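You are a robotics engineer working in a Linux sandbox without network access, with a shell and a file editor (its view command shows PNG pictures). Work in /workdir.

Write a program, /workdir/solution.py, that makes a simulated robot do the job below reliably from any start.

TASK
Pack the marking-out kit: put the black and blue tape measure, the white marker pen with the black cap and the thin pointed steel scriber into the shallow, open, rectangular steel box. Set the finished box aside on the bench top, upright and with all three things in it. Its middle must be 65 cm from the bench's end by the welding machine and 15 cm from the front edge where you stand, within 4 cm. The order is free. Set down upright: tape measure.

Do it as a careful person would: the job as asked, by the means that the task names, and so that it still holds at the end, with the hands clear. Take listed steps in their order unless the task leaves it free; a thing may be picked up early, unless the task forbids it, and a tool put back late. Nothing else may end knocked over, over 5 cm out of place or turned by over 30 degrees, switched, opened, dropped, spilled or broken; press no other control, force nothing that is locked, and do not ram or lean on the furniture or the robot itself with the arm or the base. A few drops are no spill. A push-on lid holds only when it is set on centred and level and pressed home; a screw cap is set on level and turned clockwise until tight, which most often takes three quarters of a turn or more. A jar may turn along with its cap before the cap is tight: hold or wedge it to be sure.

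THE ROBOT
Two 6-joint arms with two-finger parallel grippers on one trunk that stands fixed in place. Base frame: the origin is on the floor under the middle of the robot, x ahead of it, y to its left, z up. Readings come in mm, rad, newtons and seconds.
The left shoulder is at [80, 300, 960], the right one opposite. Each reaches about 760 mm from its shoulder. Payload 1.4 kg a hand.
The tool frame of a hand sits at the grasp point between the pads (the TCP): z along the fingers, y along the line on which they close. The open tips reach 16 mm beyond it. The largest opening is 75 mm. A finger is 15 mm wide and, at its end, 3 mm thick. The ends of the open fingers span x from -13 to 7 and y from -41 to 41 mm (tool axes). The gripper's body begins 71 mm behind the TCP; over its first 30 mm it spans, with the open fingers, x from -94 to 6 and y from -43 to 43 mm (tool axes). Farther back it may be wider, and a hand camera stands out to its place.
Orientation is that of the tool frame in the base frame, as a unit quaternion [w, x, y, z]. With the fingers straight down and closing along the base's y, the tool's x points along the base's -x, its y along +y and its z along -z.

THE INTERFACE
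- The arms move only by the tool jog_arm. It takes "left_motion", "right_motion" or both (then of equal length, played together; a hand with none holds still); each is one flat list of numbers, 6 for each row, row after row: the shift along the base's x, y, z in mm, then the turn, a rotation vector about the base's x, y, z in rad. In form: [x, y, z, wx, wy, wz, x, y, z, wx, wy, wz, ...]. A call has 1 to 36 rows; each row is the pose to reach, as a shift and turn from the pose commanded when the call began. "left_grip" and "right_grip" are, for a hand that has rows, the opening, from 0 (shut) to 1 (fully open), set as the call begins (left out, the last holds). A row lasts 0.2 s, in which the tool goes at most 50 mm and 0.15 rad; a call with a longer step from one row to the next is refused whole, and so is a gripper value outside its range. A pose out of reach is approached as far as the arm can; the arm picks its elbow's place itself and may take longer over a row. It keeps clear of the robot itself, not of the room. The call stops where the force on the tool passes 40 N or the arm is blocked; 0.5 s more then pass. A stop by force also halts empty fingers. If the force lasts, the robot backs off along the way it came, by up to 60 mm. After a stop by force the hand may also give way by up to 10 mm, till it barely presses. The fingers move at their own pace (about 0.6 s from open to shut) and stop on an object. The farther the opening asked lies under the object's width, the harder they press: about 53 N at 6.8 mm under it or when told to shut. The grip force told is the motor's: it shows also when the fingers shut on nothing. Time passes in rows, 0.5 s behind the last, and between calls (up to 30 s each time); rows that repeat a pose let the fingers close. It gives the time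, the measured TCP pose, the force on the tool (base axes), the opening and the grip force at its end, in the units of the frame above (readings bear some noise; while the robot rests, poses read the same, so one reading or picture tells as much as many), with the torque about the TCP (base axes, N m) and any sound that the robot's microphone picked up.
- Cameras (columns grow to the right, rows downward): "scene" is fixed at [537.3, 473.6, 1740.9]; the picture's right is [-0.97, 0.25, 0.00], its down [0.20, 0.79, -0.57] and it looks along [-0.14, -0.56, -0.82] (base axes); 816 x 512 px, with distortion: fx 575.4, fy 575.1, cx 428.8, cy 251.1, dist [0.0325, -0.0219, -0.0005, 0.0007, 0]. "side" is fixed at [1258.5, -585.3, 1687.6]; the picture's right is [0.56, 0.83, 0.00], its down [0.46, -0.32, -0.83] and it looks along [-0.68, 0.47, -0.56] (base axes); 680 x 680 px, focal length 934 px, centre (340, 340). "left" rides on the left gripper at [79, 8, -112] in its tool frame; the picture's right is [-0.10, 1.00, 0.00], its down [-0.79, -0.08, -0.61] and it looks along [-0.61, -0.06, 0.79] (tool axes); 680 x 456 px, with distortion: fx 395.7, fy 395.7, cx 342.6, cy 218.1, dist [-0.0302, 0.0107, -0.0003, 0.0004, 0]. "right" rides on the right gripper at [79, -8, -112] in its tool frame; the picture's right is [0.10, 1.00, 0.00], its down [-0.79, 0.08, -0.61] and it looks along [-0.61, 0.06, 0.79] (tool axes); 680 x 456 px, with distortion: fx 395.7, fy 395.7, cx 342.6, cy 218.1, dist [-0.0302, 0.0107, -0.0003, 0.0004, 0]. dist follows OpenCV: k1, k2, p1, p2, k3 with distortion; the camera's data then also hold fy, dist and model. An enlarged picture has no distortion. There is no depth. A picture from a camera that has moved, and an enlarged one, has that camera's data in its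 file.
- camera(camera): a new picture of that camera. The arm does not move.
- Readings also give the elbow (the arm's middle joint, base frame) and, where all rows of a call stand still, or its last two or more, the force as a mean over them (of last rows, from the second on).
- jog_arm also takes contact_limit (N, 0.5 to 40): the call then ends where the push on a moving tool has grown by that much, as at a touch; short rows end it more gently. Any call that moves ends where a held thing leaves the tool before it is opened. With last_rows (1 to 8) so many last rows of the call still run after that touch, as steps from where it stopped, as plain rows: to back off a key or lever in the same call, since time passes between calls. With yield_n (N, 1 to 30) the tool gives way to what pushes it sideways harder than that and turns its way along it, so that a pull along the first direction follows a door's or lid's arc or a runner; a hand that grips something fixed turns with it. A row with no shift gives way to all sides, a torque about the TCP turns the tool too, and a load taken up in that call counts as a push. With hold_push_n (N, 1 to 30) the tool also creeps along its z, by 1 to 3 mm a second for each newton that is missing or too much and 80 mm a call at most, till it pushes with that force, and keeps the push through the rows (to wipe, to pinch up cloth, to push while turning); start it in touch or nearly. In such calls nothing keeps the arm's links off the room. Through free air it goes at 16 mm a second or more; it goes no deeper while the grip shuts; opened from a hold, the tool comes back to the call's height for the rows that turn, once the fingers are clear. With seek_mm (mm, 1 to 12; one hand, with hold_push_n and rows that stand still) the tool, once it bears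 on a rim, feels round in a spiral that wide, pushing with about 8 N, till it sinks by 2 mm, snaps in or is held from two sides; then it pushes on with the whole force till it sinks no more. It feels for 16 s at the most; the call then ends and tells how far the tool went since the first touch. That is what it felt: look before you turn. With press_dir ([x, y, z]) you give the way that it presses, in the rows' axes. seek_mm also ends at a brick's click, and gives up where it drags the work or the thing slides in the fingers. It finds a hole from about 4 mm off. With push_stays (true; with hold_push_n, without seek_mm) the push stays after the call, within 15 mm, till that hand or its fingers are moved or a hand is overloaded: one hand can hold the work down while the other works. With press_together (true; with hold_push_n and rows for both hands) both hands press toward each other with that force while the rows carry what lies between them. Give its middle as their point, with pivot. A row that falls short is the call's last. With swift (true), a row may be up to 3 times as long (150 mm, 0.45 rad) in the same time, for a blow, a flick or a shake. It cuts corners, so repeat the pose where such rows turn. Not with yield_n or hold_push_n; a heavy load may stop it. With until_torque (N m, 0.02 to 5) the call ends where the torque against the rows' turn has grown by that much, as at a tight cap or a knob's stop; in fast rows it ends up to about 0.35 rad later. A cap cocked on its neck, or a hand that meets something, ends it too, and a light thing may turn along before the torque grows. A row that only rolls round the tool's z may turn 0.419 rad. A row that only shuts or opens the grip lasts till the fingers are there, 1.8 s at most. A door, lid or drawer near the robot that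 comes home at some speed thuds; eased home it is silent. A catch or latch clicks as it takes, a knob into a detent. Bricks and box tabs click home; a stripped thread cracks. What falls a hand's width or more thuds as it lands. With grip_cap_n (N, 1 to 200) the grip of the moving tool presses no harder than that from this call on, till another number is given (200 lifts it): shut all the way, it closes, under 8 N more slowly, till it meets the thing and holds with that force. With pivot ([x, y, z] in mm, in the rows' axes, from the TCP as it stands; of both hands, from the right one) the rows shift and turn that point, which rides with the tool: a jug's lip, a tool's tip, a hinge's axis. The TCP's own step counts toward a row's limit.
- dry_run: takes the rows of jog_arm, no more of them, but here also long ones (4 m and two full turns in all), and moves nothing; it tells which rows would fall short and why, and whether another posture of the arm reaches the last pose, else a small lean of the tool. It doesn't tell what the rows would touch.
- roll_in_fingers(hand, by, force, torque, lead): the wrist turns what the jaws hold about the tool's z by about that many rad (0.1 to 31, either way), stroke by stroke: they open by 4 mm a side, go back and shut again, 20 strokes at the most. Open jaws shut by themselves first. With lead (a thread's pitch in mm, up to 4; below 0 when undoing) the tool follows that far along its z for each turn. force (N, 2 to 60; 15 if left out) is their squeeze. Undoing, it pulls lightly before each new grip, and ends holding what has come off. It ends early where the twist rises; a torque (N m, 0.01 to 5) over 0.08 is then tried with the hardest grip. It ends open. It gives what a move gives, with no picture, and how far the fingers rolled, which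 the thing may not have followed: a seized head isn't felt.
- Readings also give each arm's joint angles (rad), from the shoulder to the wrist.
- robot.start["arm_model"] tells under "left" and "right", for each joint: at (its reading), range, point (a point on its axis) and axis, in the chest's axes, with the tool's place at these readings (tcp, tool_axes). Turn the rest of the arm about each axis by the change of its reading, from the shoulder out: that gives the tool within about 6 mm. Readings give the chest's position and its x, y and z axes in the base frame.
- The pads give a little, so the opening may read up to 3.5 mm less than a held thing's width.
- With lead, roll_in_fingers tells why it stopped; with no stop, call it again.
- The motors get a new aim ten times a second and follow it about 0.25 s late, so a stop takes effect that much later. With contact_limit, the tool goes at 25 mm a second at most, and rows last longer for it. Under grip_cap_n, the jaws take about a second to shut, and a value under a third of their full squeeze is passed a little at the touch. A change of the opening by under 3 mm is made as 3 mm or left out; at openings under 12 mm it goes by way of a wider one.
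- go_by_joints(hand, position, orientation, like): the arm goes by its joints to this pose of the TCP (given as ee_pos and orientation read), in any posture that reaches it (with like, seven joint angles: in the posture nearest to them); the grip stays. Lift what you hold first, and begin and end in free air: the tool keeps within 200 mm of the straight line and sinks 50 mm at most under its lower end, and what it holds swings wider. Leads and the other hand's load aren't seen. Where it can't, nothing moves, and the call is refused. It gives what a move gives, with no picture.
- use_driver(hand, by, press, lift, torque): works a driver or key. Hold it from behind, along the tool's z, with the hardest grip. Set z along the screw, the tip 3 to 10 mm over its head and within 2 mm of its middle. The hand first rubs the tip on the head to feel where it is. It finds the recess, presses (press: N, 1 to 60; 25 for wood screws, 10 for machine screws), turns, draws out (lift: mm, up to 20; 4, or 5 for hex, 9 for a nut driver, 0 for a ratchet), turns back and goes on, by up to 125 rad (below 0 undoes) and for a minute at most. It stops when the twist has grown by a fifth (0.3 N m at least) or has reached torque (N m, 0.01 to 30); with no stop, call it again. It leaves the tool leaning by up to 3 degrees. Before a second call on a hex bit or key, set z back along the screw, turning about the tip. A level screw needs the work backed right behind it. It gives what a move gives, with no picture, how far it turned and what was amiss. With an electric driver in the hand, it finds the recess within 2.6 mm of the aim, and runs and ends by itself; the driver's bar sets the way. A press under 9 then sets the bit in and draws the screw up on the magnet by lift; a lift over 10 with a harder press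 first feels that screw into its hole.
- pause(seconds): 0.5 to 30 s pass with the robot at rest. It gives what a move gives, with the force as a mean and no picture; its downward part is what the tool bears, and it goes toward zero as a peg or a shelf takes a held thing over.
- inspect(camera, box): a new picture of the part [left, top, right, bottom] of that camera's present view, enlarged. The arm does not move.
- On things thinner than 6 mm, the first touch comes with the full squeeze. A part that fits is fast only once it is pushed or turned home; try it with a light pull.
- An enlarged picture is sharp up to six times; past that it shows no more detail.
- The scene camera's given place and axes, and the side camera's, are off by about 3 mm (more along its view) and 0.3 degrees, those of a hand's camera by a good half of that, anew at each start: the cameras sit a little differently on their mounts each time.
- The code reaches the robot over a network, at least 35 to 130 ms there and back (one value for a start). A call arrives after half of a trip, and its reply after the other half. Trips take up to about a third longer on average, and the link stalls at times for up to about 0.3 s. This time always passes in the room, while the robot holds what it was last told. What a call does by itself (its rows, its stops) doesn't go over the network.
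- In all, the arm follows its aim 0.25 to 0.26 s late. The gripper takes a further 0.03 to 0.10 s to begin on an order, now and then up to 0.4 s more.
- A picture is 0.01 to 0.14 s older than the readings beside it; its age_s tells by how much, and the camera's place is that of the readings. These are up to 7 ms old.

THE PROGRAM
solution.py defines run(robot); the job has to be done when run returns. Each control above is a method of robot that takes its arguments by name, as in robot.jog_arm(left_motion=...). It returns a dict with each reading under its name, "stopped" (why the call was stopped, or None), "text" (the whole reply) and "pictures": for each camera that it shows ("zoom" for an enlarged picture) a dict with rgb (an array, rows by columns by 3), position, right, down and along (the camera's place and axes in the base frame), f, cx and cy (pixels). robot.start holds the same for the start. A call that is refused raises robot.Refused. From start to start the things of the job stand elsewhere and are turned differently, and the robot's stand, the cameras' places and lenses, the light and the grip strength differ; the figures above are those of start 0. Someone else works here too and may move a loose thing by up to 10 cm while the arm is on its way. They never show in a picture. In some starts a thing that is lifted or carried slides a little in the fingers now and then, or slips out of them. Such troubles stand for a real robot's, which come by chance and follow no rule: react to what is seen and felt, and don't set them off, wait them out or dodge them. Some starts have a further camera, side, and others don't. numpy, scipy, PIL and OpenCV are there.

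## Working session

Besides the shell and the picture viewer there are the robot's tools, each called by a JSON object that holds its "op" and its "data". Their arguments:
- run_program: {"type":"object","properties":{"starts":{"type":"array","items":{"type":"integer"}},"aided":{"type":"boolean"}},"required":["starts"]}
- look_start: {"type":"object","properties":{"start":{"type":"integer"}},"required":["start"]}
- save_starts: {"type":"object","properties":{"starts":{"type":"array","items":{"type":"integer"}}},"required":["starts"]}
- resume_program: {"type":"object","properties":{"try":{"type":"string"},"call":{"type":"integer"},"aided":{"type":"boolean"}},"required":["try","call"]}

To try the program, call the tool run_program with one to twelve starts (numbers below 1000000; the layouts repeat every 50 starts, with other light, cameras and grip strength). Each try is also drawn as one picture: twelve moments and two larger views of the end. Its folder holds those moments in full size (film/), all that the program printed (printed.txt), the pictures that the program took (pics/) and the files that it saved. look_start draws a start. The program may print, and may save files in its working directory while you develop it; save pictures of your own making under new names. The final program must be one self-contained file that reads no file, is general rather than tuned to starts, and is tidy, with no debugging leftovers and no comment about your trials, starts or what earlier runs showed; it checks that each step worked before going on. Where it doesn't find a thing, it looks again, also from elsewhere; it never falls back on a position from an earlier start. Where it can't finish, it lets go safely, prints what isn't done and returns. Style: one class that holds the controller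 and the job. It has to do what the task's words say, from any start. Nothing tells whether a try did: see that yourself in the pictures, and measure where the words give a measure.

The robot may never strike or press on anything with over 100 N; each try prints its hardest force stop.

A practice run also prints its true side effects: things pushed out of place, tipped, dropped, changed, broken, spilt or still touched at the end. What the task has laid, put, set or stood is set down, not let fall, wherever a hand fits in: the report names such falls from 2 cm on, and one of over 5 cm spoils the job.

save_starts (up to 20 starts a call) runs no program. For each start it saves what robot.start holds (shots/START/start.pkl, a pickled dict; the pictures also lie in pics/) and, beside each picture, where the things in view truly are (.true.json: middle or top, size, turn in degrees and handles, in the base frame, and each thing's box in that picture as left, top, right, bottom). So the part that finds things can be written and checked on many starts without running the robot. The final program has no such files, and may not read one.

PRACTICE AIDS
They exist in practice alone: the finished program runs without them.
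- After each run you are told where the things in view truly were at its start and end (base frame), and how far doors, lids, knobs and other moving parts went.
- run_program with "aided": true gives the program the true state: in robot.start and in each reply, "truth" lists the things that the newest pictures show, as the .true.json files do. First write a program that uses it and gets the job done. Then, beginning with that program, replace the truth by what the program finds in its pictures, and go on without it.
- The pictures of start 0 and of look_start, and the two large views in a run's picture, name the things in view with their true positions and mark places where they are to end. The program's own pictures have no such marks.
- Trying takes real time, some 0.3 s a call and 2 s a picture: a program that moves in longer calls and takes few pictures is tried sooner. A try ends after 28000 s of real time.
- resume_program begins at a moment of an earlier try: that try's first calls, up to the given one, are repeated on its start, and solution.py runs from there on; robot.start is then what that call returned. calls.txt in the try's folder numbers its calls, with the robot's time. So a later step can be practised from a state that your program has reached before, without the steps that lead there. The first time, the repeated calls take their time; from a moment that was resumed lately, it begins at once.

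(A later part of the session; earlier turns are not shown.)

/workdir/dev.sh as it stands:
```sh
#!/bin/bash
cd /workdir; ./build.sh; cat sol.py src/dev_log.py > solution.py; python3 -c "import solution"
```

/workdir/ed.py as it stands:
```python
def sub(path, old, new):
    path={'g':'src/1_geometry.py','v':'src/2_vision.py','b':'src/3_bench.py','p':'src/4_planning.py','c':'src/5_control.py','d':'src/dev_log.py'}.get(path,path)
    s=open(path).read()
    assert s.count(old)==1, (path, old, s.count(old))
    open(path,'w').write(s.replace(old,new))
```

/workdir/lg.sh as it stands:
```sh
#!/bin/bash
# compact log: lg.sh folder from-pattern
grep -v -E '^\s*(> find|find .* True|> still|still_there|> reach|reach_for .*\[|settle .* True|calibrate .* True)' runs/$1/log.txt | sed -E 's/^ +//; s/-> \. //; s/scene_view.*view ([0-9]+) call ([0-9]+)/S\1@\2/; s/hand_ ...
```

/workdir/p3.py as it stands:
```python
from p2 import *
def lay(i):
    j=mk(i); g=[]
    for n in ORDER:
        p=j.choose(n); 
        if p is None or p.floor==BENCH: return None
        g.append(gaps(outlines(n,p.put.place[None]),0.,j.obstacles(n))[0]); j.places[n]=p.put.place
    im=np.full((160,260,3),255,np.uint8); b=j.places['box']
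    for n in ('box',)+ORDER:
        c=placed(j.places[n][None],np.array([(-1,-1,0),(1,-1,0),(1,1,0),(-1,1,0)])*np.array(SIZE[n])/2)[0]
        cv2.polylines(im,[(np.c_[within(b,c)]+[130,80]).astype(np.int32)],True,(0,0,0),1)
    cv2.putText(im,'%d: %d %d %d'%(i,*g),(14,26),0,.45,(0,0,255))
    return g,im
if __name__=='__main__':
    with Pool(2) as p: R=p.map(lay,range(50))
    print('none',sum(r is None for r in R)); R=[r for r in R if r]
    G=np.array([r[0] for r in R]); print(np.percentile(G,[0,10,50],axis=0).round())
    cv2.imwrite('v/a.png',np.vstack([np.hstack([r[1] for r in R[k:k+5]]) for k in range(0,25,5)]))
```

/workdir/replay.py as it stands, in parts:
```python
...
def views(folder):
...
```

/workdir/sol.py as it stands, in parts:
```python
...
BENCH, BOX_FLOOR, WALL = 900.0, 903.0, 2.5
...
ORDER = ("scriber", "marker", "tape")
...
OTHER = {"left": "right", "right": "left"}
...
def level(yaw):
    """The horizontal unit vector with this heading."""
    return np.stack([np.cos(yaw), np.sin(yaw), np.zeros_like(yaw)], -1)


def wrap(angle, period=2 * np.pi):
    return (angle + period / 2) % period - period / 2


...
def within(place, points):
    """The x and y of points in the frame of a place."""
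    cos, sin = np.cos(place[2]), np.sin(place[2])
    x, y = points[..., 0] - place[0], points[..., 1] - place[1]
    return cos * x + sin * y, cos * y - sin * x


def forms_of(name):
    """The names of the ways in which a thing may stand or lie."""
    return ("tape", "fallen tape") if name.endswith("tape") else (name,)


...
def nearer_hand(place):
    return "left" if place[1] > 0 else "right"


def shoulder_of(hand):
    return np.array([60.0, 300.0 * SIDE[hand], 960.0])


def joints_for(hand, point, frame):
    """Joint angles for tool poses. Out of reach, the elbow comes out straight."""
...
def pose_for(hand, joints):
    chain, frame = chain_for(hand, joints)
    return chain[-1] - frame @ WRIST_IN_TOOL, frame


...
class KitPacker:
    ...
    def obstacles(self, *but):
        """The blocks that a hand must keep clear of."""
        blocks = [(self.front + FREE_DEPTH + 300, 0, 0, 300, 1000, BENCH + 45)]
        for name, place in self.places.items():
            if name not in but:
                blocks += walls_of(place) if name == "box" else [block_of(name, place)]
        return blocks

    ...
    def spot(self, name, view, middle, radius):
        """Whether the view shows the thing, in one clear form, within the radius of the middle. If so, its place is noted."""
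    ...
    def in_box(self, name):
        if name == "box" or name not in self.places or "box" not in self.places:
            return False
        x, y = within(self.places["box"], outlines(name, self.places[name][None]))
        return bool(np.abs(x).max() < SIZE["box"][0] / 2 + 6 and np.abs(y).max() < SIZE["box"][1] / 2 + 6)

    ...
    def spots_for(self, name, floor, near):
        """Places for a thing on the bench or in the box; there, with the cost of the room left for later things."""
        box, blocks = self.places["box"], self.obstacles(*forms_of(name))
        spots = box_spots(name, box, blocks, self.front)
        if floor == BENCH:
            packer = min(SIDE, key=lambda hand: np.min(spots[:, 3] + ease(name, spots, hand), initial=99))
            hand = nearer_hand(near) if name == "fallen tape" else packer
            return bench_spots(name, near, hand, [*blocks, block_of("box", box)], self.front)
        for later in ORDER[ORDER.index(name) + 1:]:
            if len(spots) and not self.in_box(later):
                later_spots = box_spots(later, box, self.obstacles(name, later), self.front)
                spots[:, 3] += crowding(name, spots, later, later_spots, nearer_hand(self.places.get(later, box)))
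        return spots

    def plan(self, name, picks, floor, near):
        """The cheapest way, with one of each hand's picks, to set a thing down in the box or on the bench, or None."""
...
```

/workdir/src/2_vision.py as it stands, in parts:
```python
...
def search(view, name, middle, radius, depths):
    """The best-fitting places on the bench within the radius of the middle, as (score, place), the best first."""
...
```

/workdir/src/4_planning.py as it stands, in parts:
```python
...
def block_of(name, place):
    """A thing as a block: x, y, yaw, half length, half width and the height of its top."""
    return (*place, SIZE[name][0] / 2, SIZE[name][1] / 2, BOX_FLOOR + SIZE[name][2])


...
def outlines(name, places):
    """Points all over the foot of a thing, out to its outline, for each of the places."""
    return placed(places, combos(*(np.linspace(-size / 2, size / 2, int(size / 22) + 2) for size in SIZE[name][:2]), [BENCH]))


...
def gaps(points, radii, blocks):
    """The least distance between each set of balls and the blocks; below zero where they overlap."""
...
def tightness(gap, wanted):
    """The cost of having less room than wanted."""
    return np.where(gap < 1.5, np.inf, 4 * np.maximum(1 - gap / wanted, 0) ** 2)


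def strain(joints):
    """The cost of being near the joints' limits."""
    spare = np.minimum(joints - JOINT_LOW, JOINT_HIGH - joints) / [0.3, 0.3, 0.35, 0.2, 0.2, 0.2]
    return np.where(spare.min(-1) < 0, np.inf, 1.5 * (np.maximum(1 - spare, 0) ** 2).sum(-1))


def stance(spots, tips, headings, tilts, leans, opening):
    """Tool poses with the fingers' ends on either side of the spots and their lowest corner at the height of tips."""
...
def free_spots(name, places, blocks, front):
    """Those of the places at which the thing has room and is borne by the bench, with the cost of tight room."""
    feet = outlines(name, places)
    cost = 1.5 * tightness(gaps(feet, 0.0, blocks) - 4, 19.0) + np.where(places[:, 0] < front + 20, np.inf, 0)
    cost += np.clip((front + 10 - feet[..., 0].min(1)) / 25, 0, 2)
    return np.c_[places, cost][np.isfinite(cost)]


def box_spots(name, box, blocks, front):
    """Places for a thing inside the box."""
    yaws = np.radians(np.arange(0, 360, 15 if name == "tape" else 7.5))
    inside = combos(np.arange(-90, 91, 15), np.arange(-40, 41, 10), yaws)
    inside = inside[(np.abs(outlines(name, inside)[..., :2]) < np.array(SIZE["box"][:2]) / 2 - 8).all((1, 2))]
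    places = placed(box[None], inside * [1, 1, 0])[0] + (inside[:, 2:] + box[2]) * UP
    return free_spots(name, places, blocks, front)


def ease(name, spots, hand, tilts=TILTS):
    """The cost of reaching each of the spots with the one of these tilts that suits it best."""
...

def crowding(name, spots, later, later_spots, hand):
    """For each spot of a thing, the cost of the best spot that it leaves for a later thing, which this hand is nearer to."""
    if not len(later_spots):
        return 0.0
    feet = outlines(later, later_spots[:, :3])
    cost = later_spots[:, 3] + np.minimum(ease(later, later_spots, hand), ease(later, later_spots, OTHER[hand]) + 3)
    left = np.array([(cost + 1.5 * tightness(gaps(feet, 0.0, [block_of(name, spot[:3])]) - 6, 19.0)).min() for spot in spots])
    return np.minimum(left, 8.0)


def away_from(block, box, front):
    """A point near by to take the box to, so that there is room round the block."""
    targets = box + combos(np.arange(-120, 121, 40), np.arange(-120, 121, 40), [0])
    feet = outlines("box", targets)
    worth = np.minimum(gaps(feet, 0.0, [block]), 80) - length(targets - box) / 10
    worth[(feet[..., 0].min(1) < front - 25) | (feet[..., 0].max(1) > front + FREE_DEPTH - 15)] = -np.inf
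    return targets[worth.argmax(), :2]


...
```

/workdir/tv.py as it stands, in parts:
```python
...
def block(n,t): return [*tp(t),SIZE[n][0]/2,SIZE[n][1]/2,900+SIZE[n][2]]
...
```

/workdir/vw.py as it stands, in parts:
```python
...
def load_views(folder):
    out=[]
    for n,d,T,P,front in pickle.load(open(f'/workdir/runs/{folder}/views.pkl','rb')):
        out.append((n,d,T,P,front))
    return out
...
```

View /workdir/v/a.png

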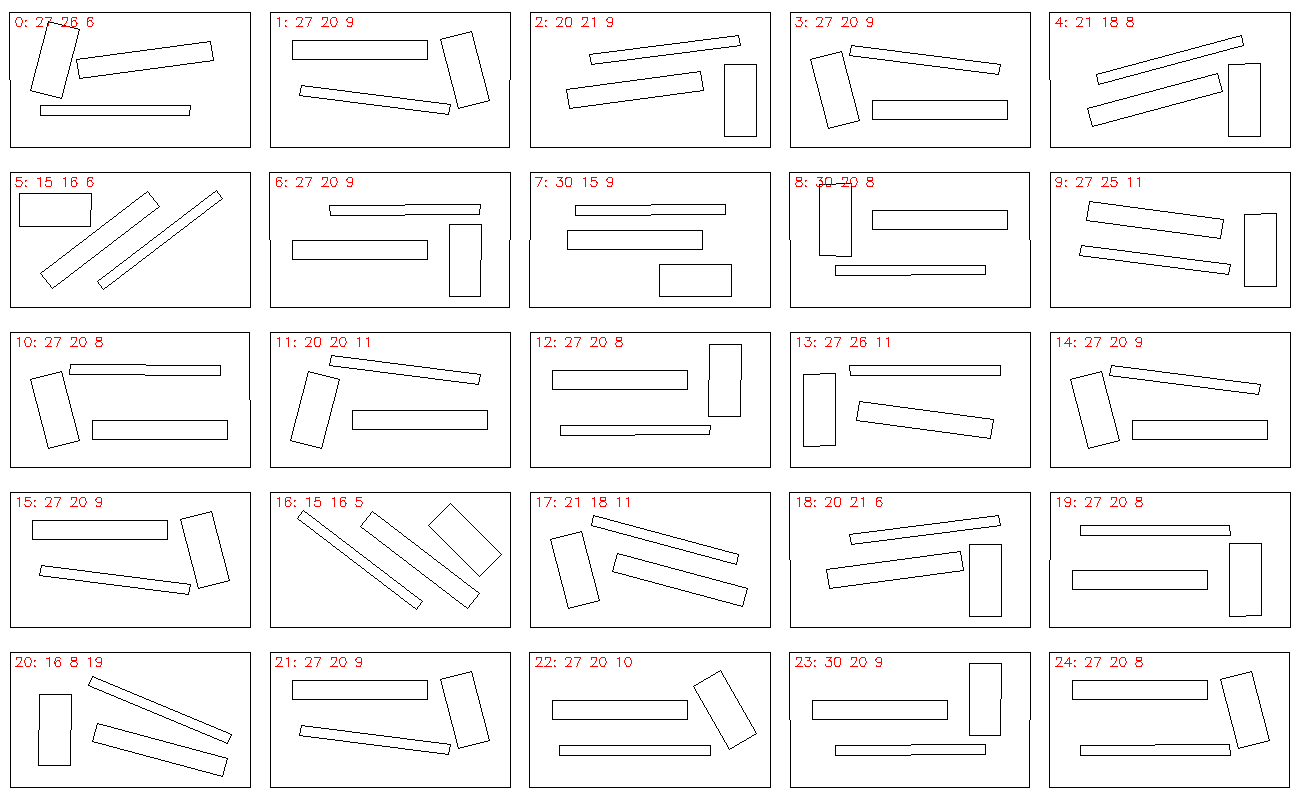

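```bash
cd /workdir; cat > /tmp/e.py <<'EOF'
from ed import sub
s=open('src/4_planning.py').read(); a=s.index('def crowding('); b=s.index('def away_from(')
s=s[:a]+'''def later_spots(name, spots, hand):
    """The better spots for a thing that this hand is nearer to, with the cost of reaching them added."""
    cost = spots[:, 3] + np.minimum(ease(name, spots, hand), ease(name, spots, OTHER[hand]) + 3)
    return np.c_[spots[:, :3], cost][np.argsort(cost)[:500]]


def crowding(name, spots, later):
    """For each spot of a thing, the least cost of the spots that it leaves for one or two later things (name, spots)."""
    def clashes(name, spots, other, other_spots):
        feet = outlines(other, other_spots[:, :3])
        return np.array([cramped(other, gaps(feet, 0.0, [block_of(name, spot[:3])]) - 2) for spot in spots])

    left = later[0][1][:, 3] + clashes(name, spots, *later[0])
    if len(later) > 1:
        pairs = later[1][1][:, 3] + clashes(*later[0], *later[1])
        left += np.array([(pairs + row).min(1) for row in clashes(name, spots, *later[1])])
    return np.minimum(left.min(1), 20.0)


'''+s[b:]
open('src/4_planning.py','w').write(s)
sub('p','1.5 * tightness(gaps(feet, 0.0, blocks) - 4, 19.0) +','cramped(name, gaps(feet, 0.0, blocks)) +')
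sub('p','''def strain(''','''def cramped(name, gap):
    """The cost of setting a thing down this close to something. The tape, which may topple, needs the most room."""
    return 2.5 * tightness(gap - 4, 20.0) if name == "tape" else tightness(gap - 4, 15.0)


def strain(''')
sub('c','''        for later in ORDER[ORDER.index(name) + 1:]:
            if len(spots) and not self.in_box(later):
                later_spots = box_spots(later, box, self.obstacles(name, later), self.front)
                spots[:, 3] += crowding(name, spots, later, later_spots, nearer_hand(self.places.get(later, box)))
        return spots''','''        later = [(thing, box_spots(thing, box, blocks, self.front)) for thing in ORDER[ORDER.index(name) + 1:] if not self.in_box(thing)]
        later = [(thing, later_spots(thing, free, nearer_hand(self.places.get(thing, box)))) for thing, free in later if len(free)]
        if later and len(spots):
            spots[:, 3] += crowding(name, spots, later)
        return spots''')
sub('p','np.arange(-90, 91, 15), np.arange(-40, 41, 10), yaws','np.arange(-90, 91, 10), np.arange(-45, 46, 7.5), yaws')
EOF
python3 /tmp/e.py; ./dev.sh; time python3 p3.py
cat > h3.py <<'EOF'
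from vw import *
import glob,os,re,sys
R=[]
for f in sorted(os.path.basename(os.path.dirname(p)) for pat in sys.argv[1:] for p in glob.glob(f'runs/{pat}/views.pkl')):
    L=open(f'runs/{f}/log.txt').read().split('\n'); V=load_views(f); off={}
    for i,l in enumerate(L):
        m=re.search(r'^\s*plan ([a-z ]+) 90.* (left|right) .*tilt (-?\d+) ahead (-?\d+).* put \[(.*)\]',l)
        if m: last=m
        m=re.search(r'calibrate (\w+) -> (\w+) (\[.*\])',l)
        if m: off[m[1]]=np.radians(eval(m[3])); cal=m[2]
        m=re.search(r'touch \[(.*?)\]',l)
        if m: touch=np.array(eval(m[1]))
        if re.search(r'set_down -> True',l) and '903.00' in last[0]:
            k=next(int(x[1]) for y in L[i:] if (x:=re.search(r'view (\d+) call',y)))
            c=next(x for y in L[i:] if (x:=re.search(r'calibrate (\w+) -> (\w+) (\[.*\])',y)))
            n,d,T,P,front=V[k]; name=last[1]; h=last[2]
            if name not in P or c[1]!=h or c[2]!='True': continue
            p=P[name]; o=p[:2]-shoulder_of(h)[:2]; hd=np.arctan2(o[1],o[0]); head=hd+wrap(p[2]-hd,np.pi)
            pt,fr=stance(np.r_[p[:2],910][None]+int(last[4])*level(head),905,np.array([head]),np.radians(int(last[3])),0.,30)
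            q=joints_for(h,pt[0],fr[0]); dd=pose_for(h,q-off[h]+np.radians(eval(c[3])))[0]-pt[0]
            e=T[name][:2]-T['box'][:2]-(p[:2]-P['box'][:2])-touch[:2]
            R.append((cal=='True',*within([0,0,hd],e),*within([0,0,hd],dd),touch[2],-dd[2]))
R=np.array(R)
for c in (1,0):
    r=R[R[:,0]==c]; print('hover cal',c,len(r),'rms before',np.sqrt((r[:,[1,2,5]]**2).mean(0)).round(1),'after',np.sqrt(((r[:,[1,2,5]]-r[:,[3,4,6]])**2).mean(0)).round(1))
EOF
python3 h3.py '016*' '013*' '011*'
```

```text
none 0
[[ 9.  8.  8.]
 [13. 18. 22.]
 [14. 20. 22.]]
hover cal 1 17 rms before [3.9 4.8 4.6] after [3.7 5.7 5.2]
hover cal 0 5 rms before [ 2.6  8.3 14. ] after [ 2.6  6.8 13.5]
real	1m40.131s
user	2m58.565s
sys	0m1.386s
```

View /workdir/v/a.png

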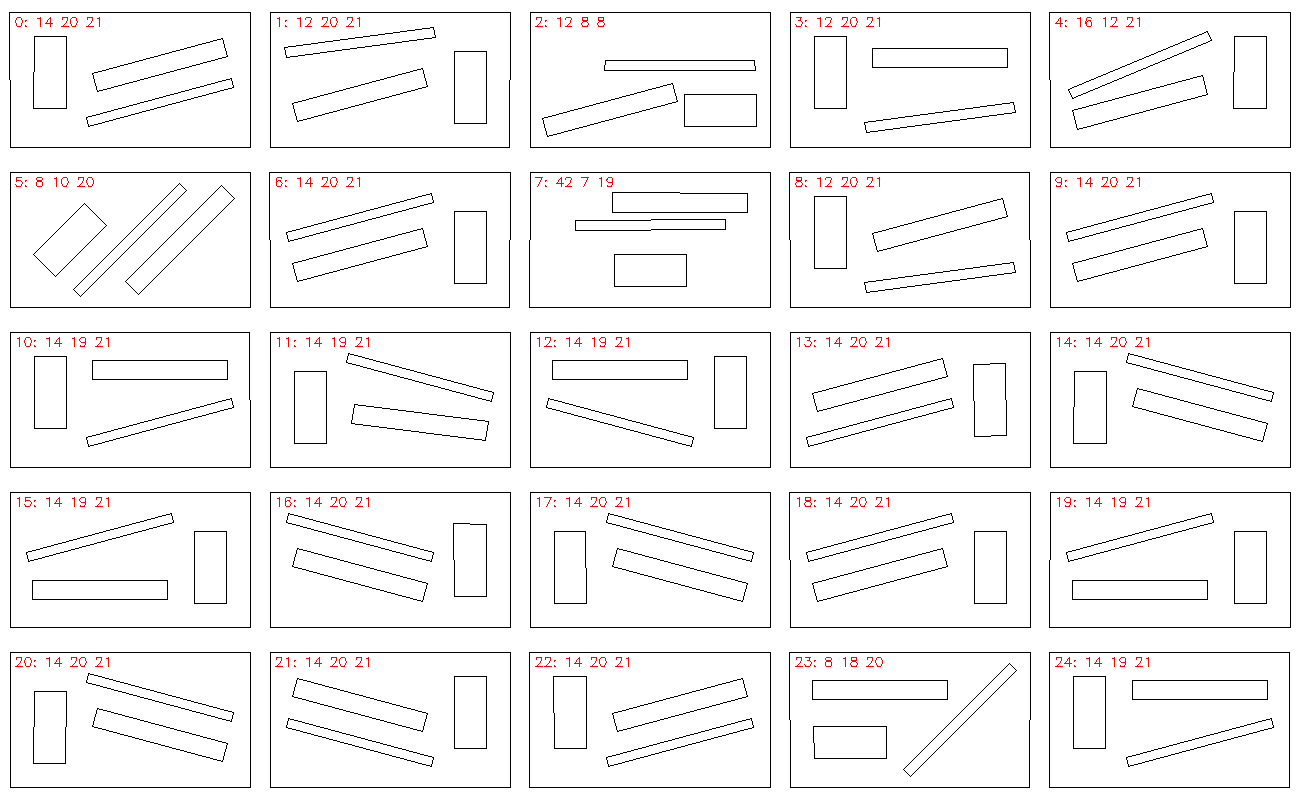

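```bash
cd /workdir; cat > /tmp/e.py <<'EOF'
from ed import sub
sub('p','2.5 * tightness(gap - 4, 20.0) if name == "tape" else tightness(gap - 4, 15.0)','2.2 * tightness(gap - 4, 17.0) if name == "tape" else 1.6 * tightness(gap - 4, 15.0)')
sub('p','''def outlines(''','''def widened(blocks, margin):
    return [(*block[:3], block[3] + margin, block[4] + margin, block[5]) for block in blocks]


def outlines(''')
sub('p','[(*block[:3], block[3] + 35, block[4] + 35, block[5]) for block in blocks]','widened(blocks, 35)')
sub('c','def spots_for(self, name, floor, near):','def spots_for(self, name, floor, near, margin):')
sub('c','''box, blocks = self.places["box"], self.obstacles(*forms_of(name))''','''box, blocks = self.places["box"], widened(self.obstacles(*forms_of(name)), margin)''')
sub('c','def plan(self, name, picks, floor, near):','def plan(self, name, picks, floor, near, margin=0.0):')
sub('c','self.spots_for(name, floor, near)','self.spots_for(name, floor, near, margin)')
sub('c','''        for again_in_box in (True, True, False, False):''','''        for margin in (5.0, 10.0, None, None):''')
sub('c','''boxed = seen and again_in_box and plan.name in ORDER and self.plan(plan.name, plan.again, BOX_FLOOR, origin)''','''boxed = seen and margin and plan.name in ORDER and self.plan(plan.name, plan.again, BOX_FLOOR, origin, margin)''')
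sub('c','''as planned, or by a new plan if the box has moved or something is in the way.''','''as planned, or with more room to spare if the box has moved or something is in the way.''')
EOF
python3 /tmp/e.py; ./dev.sh; time python3 p3.py
```

```text
none 0
[[14. 15. 16.]
 [14. 16. 17.]
 [14. 20. 22.]]
real	1m42.879s
user	3m2.976s
sys	0m1.564s
```

{"op": "run_program", "data": {"starts": [7,155,166,170,175,182,189,152,167,156,161,183], "aided": true}}

```text
start 7: the program ran to its end; ended at 368 s after 162 calls; force stops 0; side effects: none; picture: runs/017_start7/film.png
truly, at the start (base frame, mm): tape measure middle [551.0, -149.0, 933.0], turned -56.0 degrees; steel tray top [551.0, -6.0, 903.0], turned 180.0 degrees; scriber middle [520.0, 363.0, 905.0], turned 8.0 degrees; steel tray middle [551.0, -6.0, 915.0], turned 180.0 degrees; marker pen middle [720.0, 187.0, 909.0], turned -161.0 degrees; front strip on the welding bench top [600.0, -20.0, 900.0], turned -90.0 degrees
truly, at the end (base frame, mm): tape measure middle [604.0, -144.0, 937.0], turned 1.0 degrees; steel tray top [606.0, -99.0, 903.0], turned -179.0 degrees; scriber middle [604.0, -105.0, 908.0], turned 2.0 degrees; steel tray middle [606.0, -99.0, 915.0], turned -179.0 degrees; marker pen middle [632.0, -67.0, 914.0], turned -178.0 degrees; front strip on the welding bench top [600.0, -20.0, 900.0], turned -90.0 degrees
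The kit is packed and set aside.

start 155: the program ran to its end; ended at 362 s after 165 calls; force stops 0; side effects: none; picture: runs/017_start155/film.png
truly, at the start (base frame, mm): tape measure middle [513.0, -248.0, 933.0], turned 131.0 degrees; steel tray top [620.0, 47.0, 903.0], turned 60.0 degrees; scriber middle [494.0, 330.0, 905.0], turned -116.0 degrees; steel tray middle [620.0, 47.0, 915.0], turned 60.0 degrees; marker pen middle [660.0, 322.0, 909.0], turned -106.0 degrees; front strip on the welding bench top [600.0, -20.0, 900.0], turned -90.0 degrees
truly, at the end (base frame, mm): tape measure middle [576.0, -144.0, 937.0], turned -166.0 degrees; steel tray top [611.0, -96.0, 903.0], turned 61.0 degrees; scriber middle [604.0, -101.0, 908.0], turned -164.0 degrees; steel tray middle [611.0, -96.0, 915.0], turned 61.0 degrees; marker pen middle [639.0, -49.0, 913.0], turned -159.0 degrees; front strip on the welding bench top [600.0, -20.0, 900.0], turned -90.0 degrees
The kit is packed and set aside.

start 166: the program ran to its end; ended at 1477 s after 516 calls; force stops 0; side effects: none; picture: runs/017_start166/film.png
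truly, at the start (base frame, mm): tape measure middle [650.0, -303.0, 933.0], turned -163.0 degrees; steel tray top [579.0, -17.0, 903.0], turned -86.0 degrees; scriber middle [479.0, 285.0, 905.0], turned -90.0 degrees; steel tray middle [579.0, -17.0, 915.0], turned -86.0 degrees; marker pen middle [588.0, 161.0, 909.0], turned 158.0 degrees; front strip on the welding bench top [600.0, -120.0, 900.0], turned -90.0 degrees
truly, at the end (base frame, mm): tape measure middle [607.0, -271.0, 937.0], turned 169.0 degrees; steel tray top [612.0, -194.0, 903.0], turned -101.0 degrees; scriber middle [560.0, -233.0, 920.0], turned -110.0 degrees; steel tray middle [612.0, -194.0, 915.0], turned -101.0 degrees; marker pen middle [621.0, -149.0, 913.0], turned 117.0 degrees; front strip on the welding bench top [600.0, -120.0, 900.0], turned -90.0 degrees
The kit is packed and set aside.

start 170: the program ran to its end; ended at 333 s after 159 calls; force stops 0; side effects: none; picture: runs/017_start170/film.png
truly, at the start (base frame, mm): tape measure middle [620.0, -237.0, 933.0], turned 7.0 degrees; steel tray top [586.0, -5.0, 903.0], turned 106.0 degrees; scriber middle [600.0, 230.0, 905.0], turned -90.0 degrees; steel tray middle [586.0, -5.0, 915.0], turned 106.0 degrees; marker pen middle [647.0, 258.0, 909.0], turned -75.0 degrees; front strip on the welding bench top [650.0, -70.0, 900.0], turned -90.0 degrees
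truly, at the end (base frame, mm): tape measure middle [677.0, -220.0, 937.0], turned 17.0 degrees; steel tray top [658.0, -143.0, 903.0], turned 107.0 degrees; scriber middle [672.0, -110.0, 908.0], turned -56.0 degrees; steel tray middle [658.0, -143.0, 915.0], turned 107.0 degrees; marker pen middle [625.0, -121.0, 914.0], turned -66.0 degrees; front strip on the welding bench top [650.0, -70.0, 900.0], turned -90.0 degrees
The kit is packed and set aside.

start 175: the program ran to its end; ended at 1088 s after 545 calls; force stops 0; side effects: none; picture: runs/017_start175/film.png
truly, at the start (base frame, mm): tape measure middle [599.0, -239.0, 933.0], turned -81.0 degrees; steel tray top [571.0, 11.0, 903.0], turned 100.0 degrees; scriber middle [620.0, 321.0, 905.0], turned -121.0 degrees; steel tray middle [571.0, 11.0, 915.0], turned 100.0 degrees; marker pen middle [743.0, 47.0, 909.0], turned -22.0 degrees; front strip on the welding bench top [650.0, -70.0, 900.0], turned -90.0 degrees
truly, at the end (base frame, mm): tape measure middle [685.0, -222.0, 937.0], turned 21.0 degrees; steel tray top [657.0, -151.0, 903.0], turned 111.0 degrees; scriber middle [672.0, -121.0, 908.0], turned 125.0 degrees; steel tray middle [657.0, -151.0, 915.0], turned 111.0 degrees; marker pen middle [648.0, -139.0, 913.0], turned -53.0 degrees; front strip on the welding bench top [650.0, -70.0, 900.0], turned -90.0 degrees
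The kit is packed and set aside.

start 182: the program ran to its end; ended at 377 s after 176 calls; force stops 0; side effects: none; picture: runs/017_start182/film.png
truly, at the start (base frame, mm): tape measure middle [526.0, -312.0, 933.0], turned 124.0 degrees; steel tray top [565.0, 23.0, 903.0], turned -81.0 degrees; scriber middle [563.0, 320.0, 905.0], turned 9.0 degrees; steel tray middle [565.0, 23.0, 915.0], turned -81.0 degrees; marker pen middle [685.0, 82.0, 909.0], turned 81.0 degrees; front strip on the welding bench top [600.0, -120.0, 900.0], turned -90.0 degrees
truly, at the end (base frame, mm): tape measure middle [611.0, -276.0, 937.0], turned 174.0 degrees; steel tray top [606.0, -201.0, 903.0], turned -97.0 degrees; scriber middle [590.0, -167.0, 908.0], turned -82.0 degrees; steel tray middle [606.0, -201.0, 915.0], turned -97.0 degrees; marker pen middle [643.0, -176.0, 912.0], turned 83.0 degrees; front strip on the welding bench top [600.0, -120.0, 900.0], turned -90.0 degrees
The kit is packed and set aside.

start 189: the program ran to its end; ended at 360 s after 167 calls; force stops 0; side effects: none; picture: runs/017_start189/film.png
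truly, at the start (base frame, mm): tape measure middle [611.0, -215.0, 933.0], turned 129.0 degrees; steel tray top [573.0, -63.0, 903.0], turned 1.0 degrees; scriber middle [670.0, 102.0, 905.0], turned 94.0 degrees; steel tray middle [573.0, -63.0, 915.0], turned 1.0 degrees; marker pen middle [619.0, 192.0, 909.0], turned -95.0 degrees; front strip on the welding bench top [600.0, -120.0, 900.0], turned -90.0 degrees
truly, at the end (base frame, mm): tape measure middle [530.0, -234.0, 937.0], turned -90.0 degrees; steel tray top [614.0, -222.0, 903.0], turned 1.0 degrees; scriber middle [651.0, -250.0, 908.0], turned 166.0 degrees; steel tray middle [614.0, -222.0, 915.0], turned 1.0 degrees; marker pen middle [640.0, -218.0, 912.0], turned -14.0 degrees; front strip on the welding bench top [600.0, -120.0, 900.0], turned -90.0 degrees
The kit is packed and set aside.

start 152: the program ran to its end; ended at 390 s after 178 calls; force stops 0; side effects: none; picture: runs/017_start152/film.png
truly, at the start (base frame, mm): tape measure middle [630.0, -237.0, 933.0], turned 169.0 degrees; steel tray top [612.0, -20.0, 903.0], turned -177.0 degrees; scriber middle [500.0, 265.0, 905.0], turned -98.0 degrees; steel tray middle [612.0, -20.0, 915.0], turned -177.0 degrees; marker pen middle [665.0, 244.0, 909.0], turned -138.0 degrees; front strip on the welding bench top [600.0, -120.0, 900.0], turned -90.0 degrees
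truly, at the end (base frame, mm): tape measure middle [553.0, -209.0, 937.0], turned 158.0 degrees; steel tray top [611.0, -194.0, 903.0], turned -175.0 degrees; scriber middle [593.0, -194.0, 908.0], turned 154.0 degrees; steel tray middle [611.0, -194.0, 915.0], turned -175.0 degrees; marker pen middle [654.0, -185.0, 913.0], turned 155.0 degrees; front strip on the welding bench top [600.0, -120.0, 900.0], turned -90.0 degrees
Not done: the scriber isn't seen in the box.

start 167: the program ran to its end; ended at 381 s after 178 calls; force stops 0; side effects: none; picture: runs/017_start167/film.png
truly, at the start (base frame, mm): tape measure middle [656.0, -191.0, 933.0], turned 40.0 degrees; steel tray top [528.0, -10.0, 903.0], turned 82.0 degrees; scriber middle [542.0, 271.0, 905.0], turned -116.0 degrees; steel tray middle [528.0, -10.0, 915.0], turned 82.0 degrees; marker pen middle [654.0, 111.0, 909.0], turned -96.0 degrees; front strip on the welding bench top [600.0, -120.0, 900.0], turned -90.0 degrees
truly, at the end (base frame, mm): tape measure middle [569.0, -250.0, 937.0], turned 70.0 degrees; steel tray top [613.0, -217.0, 903.0], turned 68.0 degrees; scriber middle [626.0, -207.0, 908.0], turned 83.0 degrees; steel tray middle [613.0, -217.0, 915.0], turned 68.0 degrees; marker pen middle [660.0, -189.0, 913.0], turned -103.0 degrees; front strip on the welding bench top [600.0, -120.0, 900.0], turned -90.0 degrees
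The kit is packed and set aside.

start 156: the program ran to its end; ended at 390 s after 172 calls; force stops 0; side effects: none; picture: runs/017_start156/film.png
truly, at the start (base frame, mm): tape measure middle [663.0, -202.0, 933.0], turned 46.0 degrees; steel tray top [574.0, 26.0, 903.0], turned 179.0 degrees; scriber middle [574.0, 381.0, 905.0], turned 25.0 degrees; steel tray middle [574.0, 26.0, 915.0], turned 179.0 degrees; marker pen middle [567.0, 239.0, 909.0], turned 56.0 degrees; front strip on the welding bench top [600.0, -20.0, 900.0], turned -90.0 degrees
truly, at the end (base frame, mm): tape measure middle [529.0, -104.0, 937.0], turned 89.0 degrees; steel tray top [609.0, -96.0, 903.0], turned 179.0 degrees; scriber middle [634.0, -126.0, 908.0], turned -16.0 degrees; steel tray middle [609.0, -96.0, 915.0], turned 179.0 degrees; marker pen middle [645.0, -77.0, 913.0], turned -8.0 degrees; front strip on the welding bench top [600.0, -20.0, 900.0], turned -90.0 degrees
The kit is packed and set aside.

start 161: the program ran to its end; ended at 500 s after 242 calls; force stops 0; side effects: none; picture: runs/017_start161/film.png
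truly, at the start (base frame, mm): tape measure middle [605.0, -276.0, 933.0], turned 29.0 degrees; steel tray top [527.0, -60.0, 903.0], turned 103.0 degrees; scriber middle [522.0, 225.0, 905.0], turned -50.0 degrees; steel tray middle [527.0, -60.0, 915.0], turned 103.0 degrees; marker pen middle [689.0, 132.0, 909.0], turned 94.0 degrees; front strip on the welding bench top [600.0, -120.0, 900.0], turned -90.0 degrees
truly, at the end (base frame, mm): tape measure middle [600.0, -286.0, 937.0], turned -2.0 degrees; steel tray top [610.0, -207.0, 903.0], turned 73.0 degrees; scriber middle [632.0, -206.0, 908.0], turned -123.0 degrees; steel tray middle [610.0, -207.0, 915.0], turned 73.0 degrees; marker pen middle [566.0, -176.0, 913.0], turned 70.0 degrees; front strip on the welding bench top [600.0, -120.0, 900.0], turned -90.0 degrees
The kit is packed and set aside.

start 183: the program ran to its end; ended at 560 s after 259 calls; force stops 0; side effects: none; picture: runs/017_start183/film.png
truly, at the start (base frame, mm): tape measure middle [595.0, -246.0, 933.0], turned -92.0 degrees; steel tray top [515.0, 58.0, 903.0], turned 89.0 degrees; scriber middle [496.0, 286.0, 905.0], turned 97.0 degrees; steel tray middle [515.0, 58.0, 915.0], turned 89.0 degrees; marker pen middle [705.0, 318.0, 909.0], turned 46.0 degrees; front strip on the welding bench top [600.0, -20.0, 900.0], turned -90.0 degrees
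truly, at the end (base frame, mm): tape measure middle [599.0, -160.0, 937.0], turned -59.0 degrees; steel tray top [607.0, -102.0, 903.0], turned 105.0 degrees; scriber middle [610.0, -61.0, 908.0], turned 121.0 degrees; steel tray middle [607.0, -102.0, 915.0], turned 105.0 degrees; marker pen middle [614.0, -110.0, 913.0], turned -60.0 degrees; front strip on the welding bench top [600.0, -20.0, 900.0], turned -90.0 degrees
Not done: the marker isn't seen in the box.
```

```bash
cd /workdir; grep -c 'left the tool' runs/017_*/log.txt | tr '\n' ' '; echo; grep -h '^survey' runs/017_*/log.txt | cut -c15-; ./lg.sh 017_start166 'pack scriber' 620 | head -24
```

```text
runs/017_start152/log.txt:0 runs/017_start155/log.txt:0 runs/017_start156/log.txt:0 runs/017_start161/log.txt:0 runs/017_start166/log.txt:0 runs/017_start167/log.txt:0 runs/017_start170/log.txt:0 runs/017_start175/log.txt:0 runs/017_start182/log.txt:0 runs/017_start183/log.txt:0 runs/017_start189/log.txt:0 runs/017_start7/log.txt:0 
> pack scriber call 65|S34@67|c box r130 0.83 0.83 0.71 [577.7, -17.5, 1.6] err [-1.0, -0.0, -0.0] z915|S35@68|c scriber r130 0.52 0.51 0.51 [490.2, 613.2, 4.7] err [11.0, 328.0, 2.0] z905|Hl36@70|c scriber r160 0.55 0.49 0.46 [499.7, 611.1, 5.8] err [21.0, 326.0, 64.0] z905|calibrate left -> False [-0.3, -0.4, 1.1, 0.0, -0.2, 0.3]|Hl37@72|c scriber r160 0.69 0.62 0.62 [461.8, 549.1, 1.6] err [-17.0, 264.0, 1.0] z905|S38@74|c scriber r620 0.50 0.43 0.42 [486.4, 250.9, 4.8] err [7.0, -34.0, 3.0] z905|S39@75|c scriber r40 0.68 0.61 0.20 [493.4, 266.8, 4.7] err [14.0, -18.0, -2.0] z905|S40@76|c scriber r40 0.66 0.61
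> pack marker call 112|S56@114|c box r130 0.81 0.72 0.69 [580.7, -17.4, 1.6] err [2.0, -0.0, -0.0] z915|S57@115|c marker r130 0.83 0.80 0.69 [591.3, 154.8, 2.8] err [3.0, -6.0, 0.0] z909|S58@116|c tape r130 0.93 0.93 0.56 rival 0.53 [649.7, -303.4, 3.5] err [-0.0, -0.0, 4.0] z933|S59@117|c scriber r130 0.51 0.51 0.51 [490.2, 613.2, 4.7] err [11.0, 328.0, 2.0] z905|Hl60@119|c scriber r160 0.61 0.46 0.41 [502.6, 612.5, 5.8] err [24.0, 327.0, 63.0] z905|calibrate left -> False [-0.4, -0.7, 1.4, -0.2, 0.1, 0.5]|Hl61@121|c scriber r160 0.69 0.63 0.60 [465.0, 544.4, 1.6] err [-14.0, 259.0, 1.0] z905|S62@123|c scriber r
plan marker 903.00 [591.3, 154.8, 2.8] cost 1.1 left pick 0.5 tilt 35 ahead -10 open 64 put [578.0, 22.5, 2.3]
> carry marker . call 143|Hl73@145|Hl74@147|refined marker 0.85 [-10.2, 6.7, -0.7]|grip left 64.00 -> True F [5.2, -1.1, 2.5] open 64.0 call 148|touch [4.12, -0.36, -0.32] F [-3.8, 1.3, 6.2]|grip left 0.00 -> True F [-3.6, 1.2, 2.6] open 15.5 call 153|Hl75@157|refined box 0.65 [-2.4, 9.5, 0.0]|touch [7.1, -4.1, -1.4] F [5.3, -2.2, 4.7]|set_down -> True |grip left 30.00 -> True F [5.0, -2.4, 4.3] open 30.4 call 164|carry marker -> None |S76@168|c box r130 0.80 0.74 0.71 [580.2, -17.4, 1.6] err [1.0, -0.0, 0.0] z915|Hl77@170|c marker r70 0.90 0.55 0.44 [573.7, 28.6, 2.3] err [-2.0, -0.0, -0.0] z913|pack marker -> T
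> pack tape call 170|S78@172|c box r130 0.82 0.74 0.70 [577.1, -17.5, 1.6] err [-2.0, -1.0, 0.0] z915|S79@173|c tape r130 0.93 0.93 0.55 rival 0.53 [649.2, -303.6, 0.4] err [-1.0, -1.0, 3.0] z933|S80@174|c scriber r130 0.50 0.48 0.46 [494.0, 612.5, 4.7] err [15.0, 327.0, -1.0] z905|Hl81@176|c scriber r160 0.58 0.57 0.51 [569.3, 465.3, 0.0] err [90.0, 180.0, -90.0] z905|calibrate left -> False [-0.6, 0.2, -0.3, 0.9, 0.5, 0.2]|Hl82@178|c scriber r160 0.69 0.68 0.67 [515.6, 744.7, 1.0] err [37.0, 460.0, -33.0] z905|S83@180|c scriber r620 0.51 0.44 0.40 [486.3, 247.6, 4.8] err [7.0, -37.0, 4.0] z905|S84@181|c scriber
plan tape 903.00 [649.2, -303.6, 0.4] cost 0.6 right pick 0.6 tilt 41 ahead 0 open 75 put [590.5, -96.7, 6.4]
> carry tape . call 200|Hr94@203|Hr95@205|refined tape 0.84 [-5.62, -2.1, -4.87]|grip right 75.00 -> True F [5.7, -0.8, 1.6] open 75.0 call 206|grip right 0.00 -> True F [-6.0, 0.2, -0.8] open 31.7 call 212|Hr96@216|refined box 0.21 [0.6, 8.5, 0.0]|S97@217|refined box 0.84 [0.18, -2.39, -0.4]|touch [0.38, 0.08, 6.51] F [5.5, 3.2, 2.4]|set_down -> True |grip right 43.00 -> True F [4.8, 1.6, 0.9] open 42.8 call 222|carry tape -> None |S98@225|c box r130 0.82 0.74 0.71 [580.8, -17.3, 1.6] err [2.0, -0.0, -0.0] z915|Hr99@227|c tape r70 0.84 0.84 0.72 rival 0.56 [594.0, -90.6, 3.2] err [1.0, 2.0, 0.0] z937|pack tape -
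> set_aside call 227|S100@229|c box r130 0.85 0.75 0.70 [577.2, -17.5, 1.6] err [-2.0, -0.0, -0.0] z915
> shift_box [611.0, -200.0] call 229|Hr101@231|calibrate right -> False [-0.1, 0.8, -1.4, 2.0, -0.2, 0.9]|Hr102@233|refined box 0.72 [1.44, -3.51, 0.0]|grip right 32.00 -> True F [-5.2, -0.8, -1.2] open 31.7 call 234|grip right 0.00 -> True F [1.3, 0.5, 1.4] open 2.7 call 239|grip right 32.00 -> True F [0.6, 0.6, 0.9] open 31.7 call 243|shift_box [611.0, -200.0] -> True |S103@246|c box r130 0.89 0.78 0.72 [610.8, -193.9, 1.4] err [-1.0, 0.0, 0.0] z915|set_aside -> True 
> pack scriber call 246|S104@247|c box r130 0.89 0.78 0.72 [610.8, -193.9, 1.4] err [-1.0, 0.0, 0.0] z915|S105@248|c scriber r130 0.53 0.49 0.49 [548.3, 579.4, -0.0] err [69.0, 294.0, 89.0] z905|Hl106@250|c scriber r160 0.57 0.33 0.33 [499.3, 612.5, 5.8] err [20.0, 328.0, 62.0] z905|calibrate left -> False [-0.5, 0.0, -0.1, 0.7, 0.4, 0.5]|Hl107@252|c scriber r160 0.66 0.66 0.64 [529.3, 697.9, 4.1] err [50.0, 413.0, -36.0] z905|S108@254|c scriber r620 0.48 0.47 0.41 [486.4, 250.9, 4.8] err [7.0, -34.0, 3.0] z905|S109@255|c scriber r40 0.68 0.60 0.22 [493.8, 266.8, 4.7] err [15.0, -18.0, -0.0] z905|S110@256|c scrib
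plan scriber 903.00 [561.3, 638.0, 4.2] -> None 
plan scriber 900.00 [561.3, 638.0, 4.2] cost 5.4 left pick 0.7 tilt 41 ahead -10 open 42 put [486.0, -40.0, 1.4]
> carry scriber . call 274|calibrate left -> False [0.1, -0.6, 0.7, 0.5, -0.0, 0.7]|Hl119@276|calibrate left -> False [0.1, -0.6, 0.7, 0.5, -0.0, 0.7]|Hl120@278|refined scriber 0.23 [-5.13, -4.52, -0.34]|S121@279|refined scriber -0.01 [-3.3, -12.6, 5.2]|reach_for left scriber 42.00 -> None |carry scriber -> None |S122@281|c box r130 0.89 0.78 0.72 [610.8, -193.9, 1.4] err [-1.0, 0.0, 0.0] z915|S123@282|c scriber r130 0.54 0.52 0.48 [548.5, 579.6, -0.0] err [70.0, 295.0, 89.0] z905|Hl124@284|c scriber r160 0.60 0.36 0.35 [522.9, 595.7, -0.0] err [44.0, 311.0, 89.0] z905|calibrate left -> False [-0.2, -0.5, 0.7, 0.
plan scriber 903.00 [556.2, 628.1, 4.2] -> None 
plan scriber 900.00 [556.2, 628.1, 4.2] cost 5.4 left pick 0.8 tilt 46 ahead -10 open 42 put [486.0, -40.0, 1.4]
> carry scriber . call 308|Hl137@310|Hl138@312|refined scriber -0.03 [-10.6, -7.0, -0.3]|S139@313|refined scriber 0.04 [4.32, -6.35, -5.5]|reach_for left scriber 42.00 -> None |carry scriber -> None |S140@315|c box r130 0.89 0.78 0.72 [610.8, -193.9, 1.4] err [-1.0, 0.0, 0.0] z915|S141@316|c scriber r130 0.53 0.51 0.48 [548.2, 579.5, -0.0] err [69.0, 294.0, 89.0] z905|Hl142@318|c scriber r160 0.62 0.51 0.48 [541.6, 594.2, 3.1] err [63.0, 309.0, -90.0] z905|calibrate left -> False [-0.3, -0.5, 1.3, -0.1, -0.0, -0.3]|Hl143@320|c scriber r160 0.76 0.69 0.66 [513.5, 736.9, 1.0] err [35.0, 452.0, -32.0] z905
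plan scriber 903.00 [513.5, 736.9, 1.0] -> None 
plan scriber 900.00 [513.5, 736.9, 1.0] cost 6.9 left pick 0.8 tilt 46 ahead -10 open 42 put [486.0, 0.0, 0.7]|pack scriber -> False 
> pack marker call 320|S144@322|c box r130 0.89 0.78 0.72 [610.8, -193.9, 1.4] err [-1.0, 0.0, 0.0] z915|Hr145@324|c marker r70 0.91 0.80 0.66 [620.1, -150.4, 2.0] err [-1.0, -1.0, -0.0] z913|pack marker -> True 
> pack tape call 324|S146@326|c box r130 0.89 0.78 0.72 [610.8, -193.9, 1.4] err [-1.0, 0.0, 0.0] z915|Hr147@328|c tape r70 0.71 0.60f 0.57 rival 0.60 [608.1, -272.2, 3.0] err [1.0, -1.0, 0.0] z937|pack tape -> True 
> set_aside call 328|S148@330|c box r130 0.89 0.78 0.72 [610.8, -193.9, 1.4] err [-1.0, 0.0, 0.0] z915|set_aside -> True 
> pack scriber call 330|S149@331|c box r130 0.89 0.78 0.72 [610.8, -193.9, 1.4] err [-1.0, 0.0, 0.0] z915|S150@332|c scriber r130 0.51 0.50 0.43 [493.8, 621.1, 4.7] err [15.0, 336.0, -1.0] z905|Hl151@334|c scriber r160 0.74 0.70 0.48 [495.9, 765.6, 0.8] err [17.0, 481.0, -42.0] z905
plan scriber 903.00 [495.9, 765.6, 0.8] -> None 
plan scriber 900.00 [495.9, 765.6, 0.8] cost 7.0 left pick 0.8 tilt 46 ahead -10 open 42 put [486.0, 0.0, 0.7]
```

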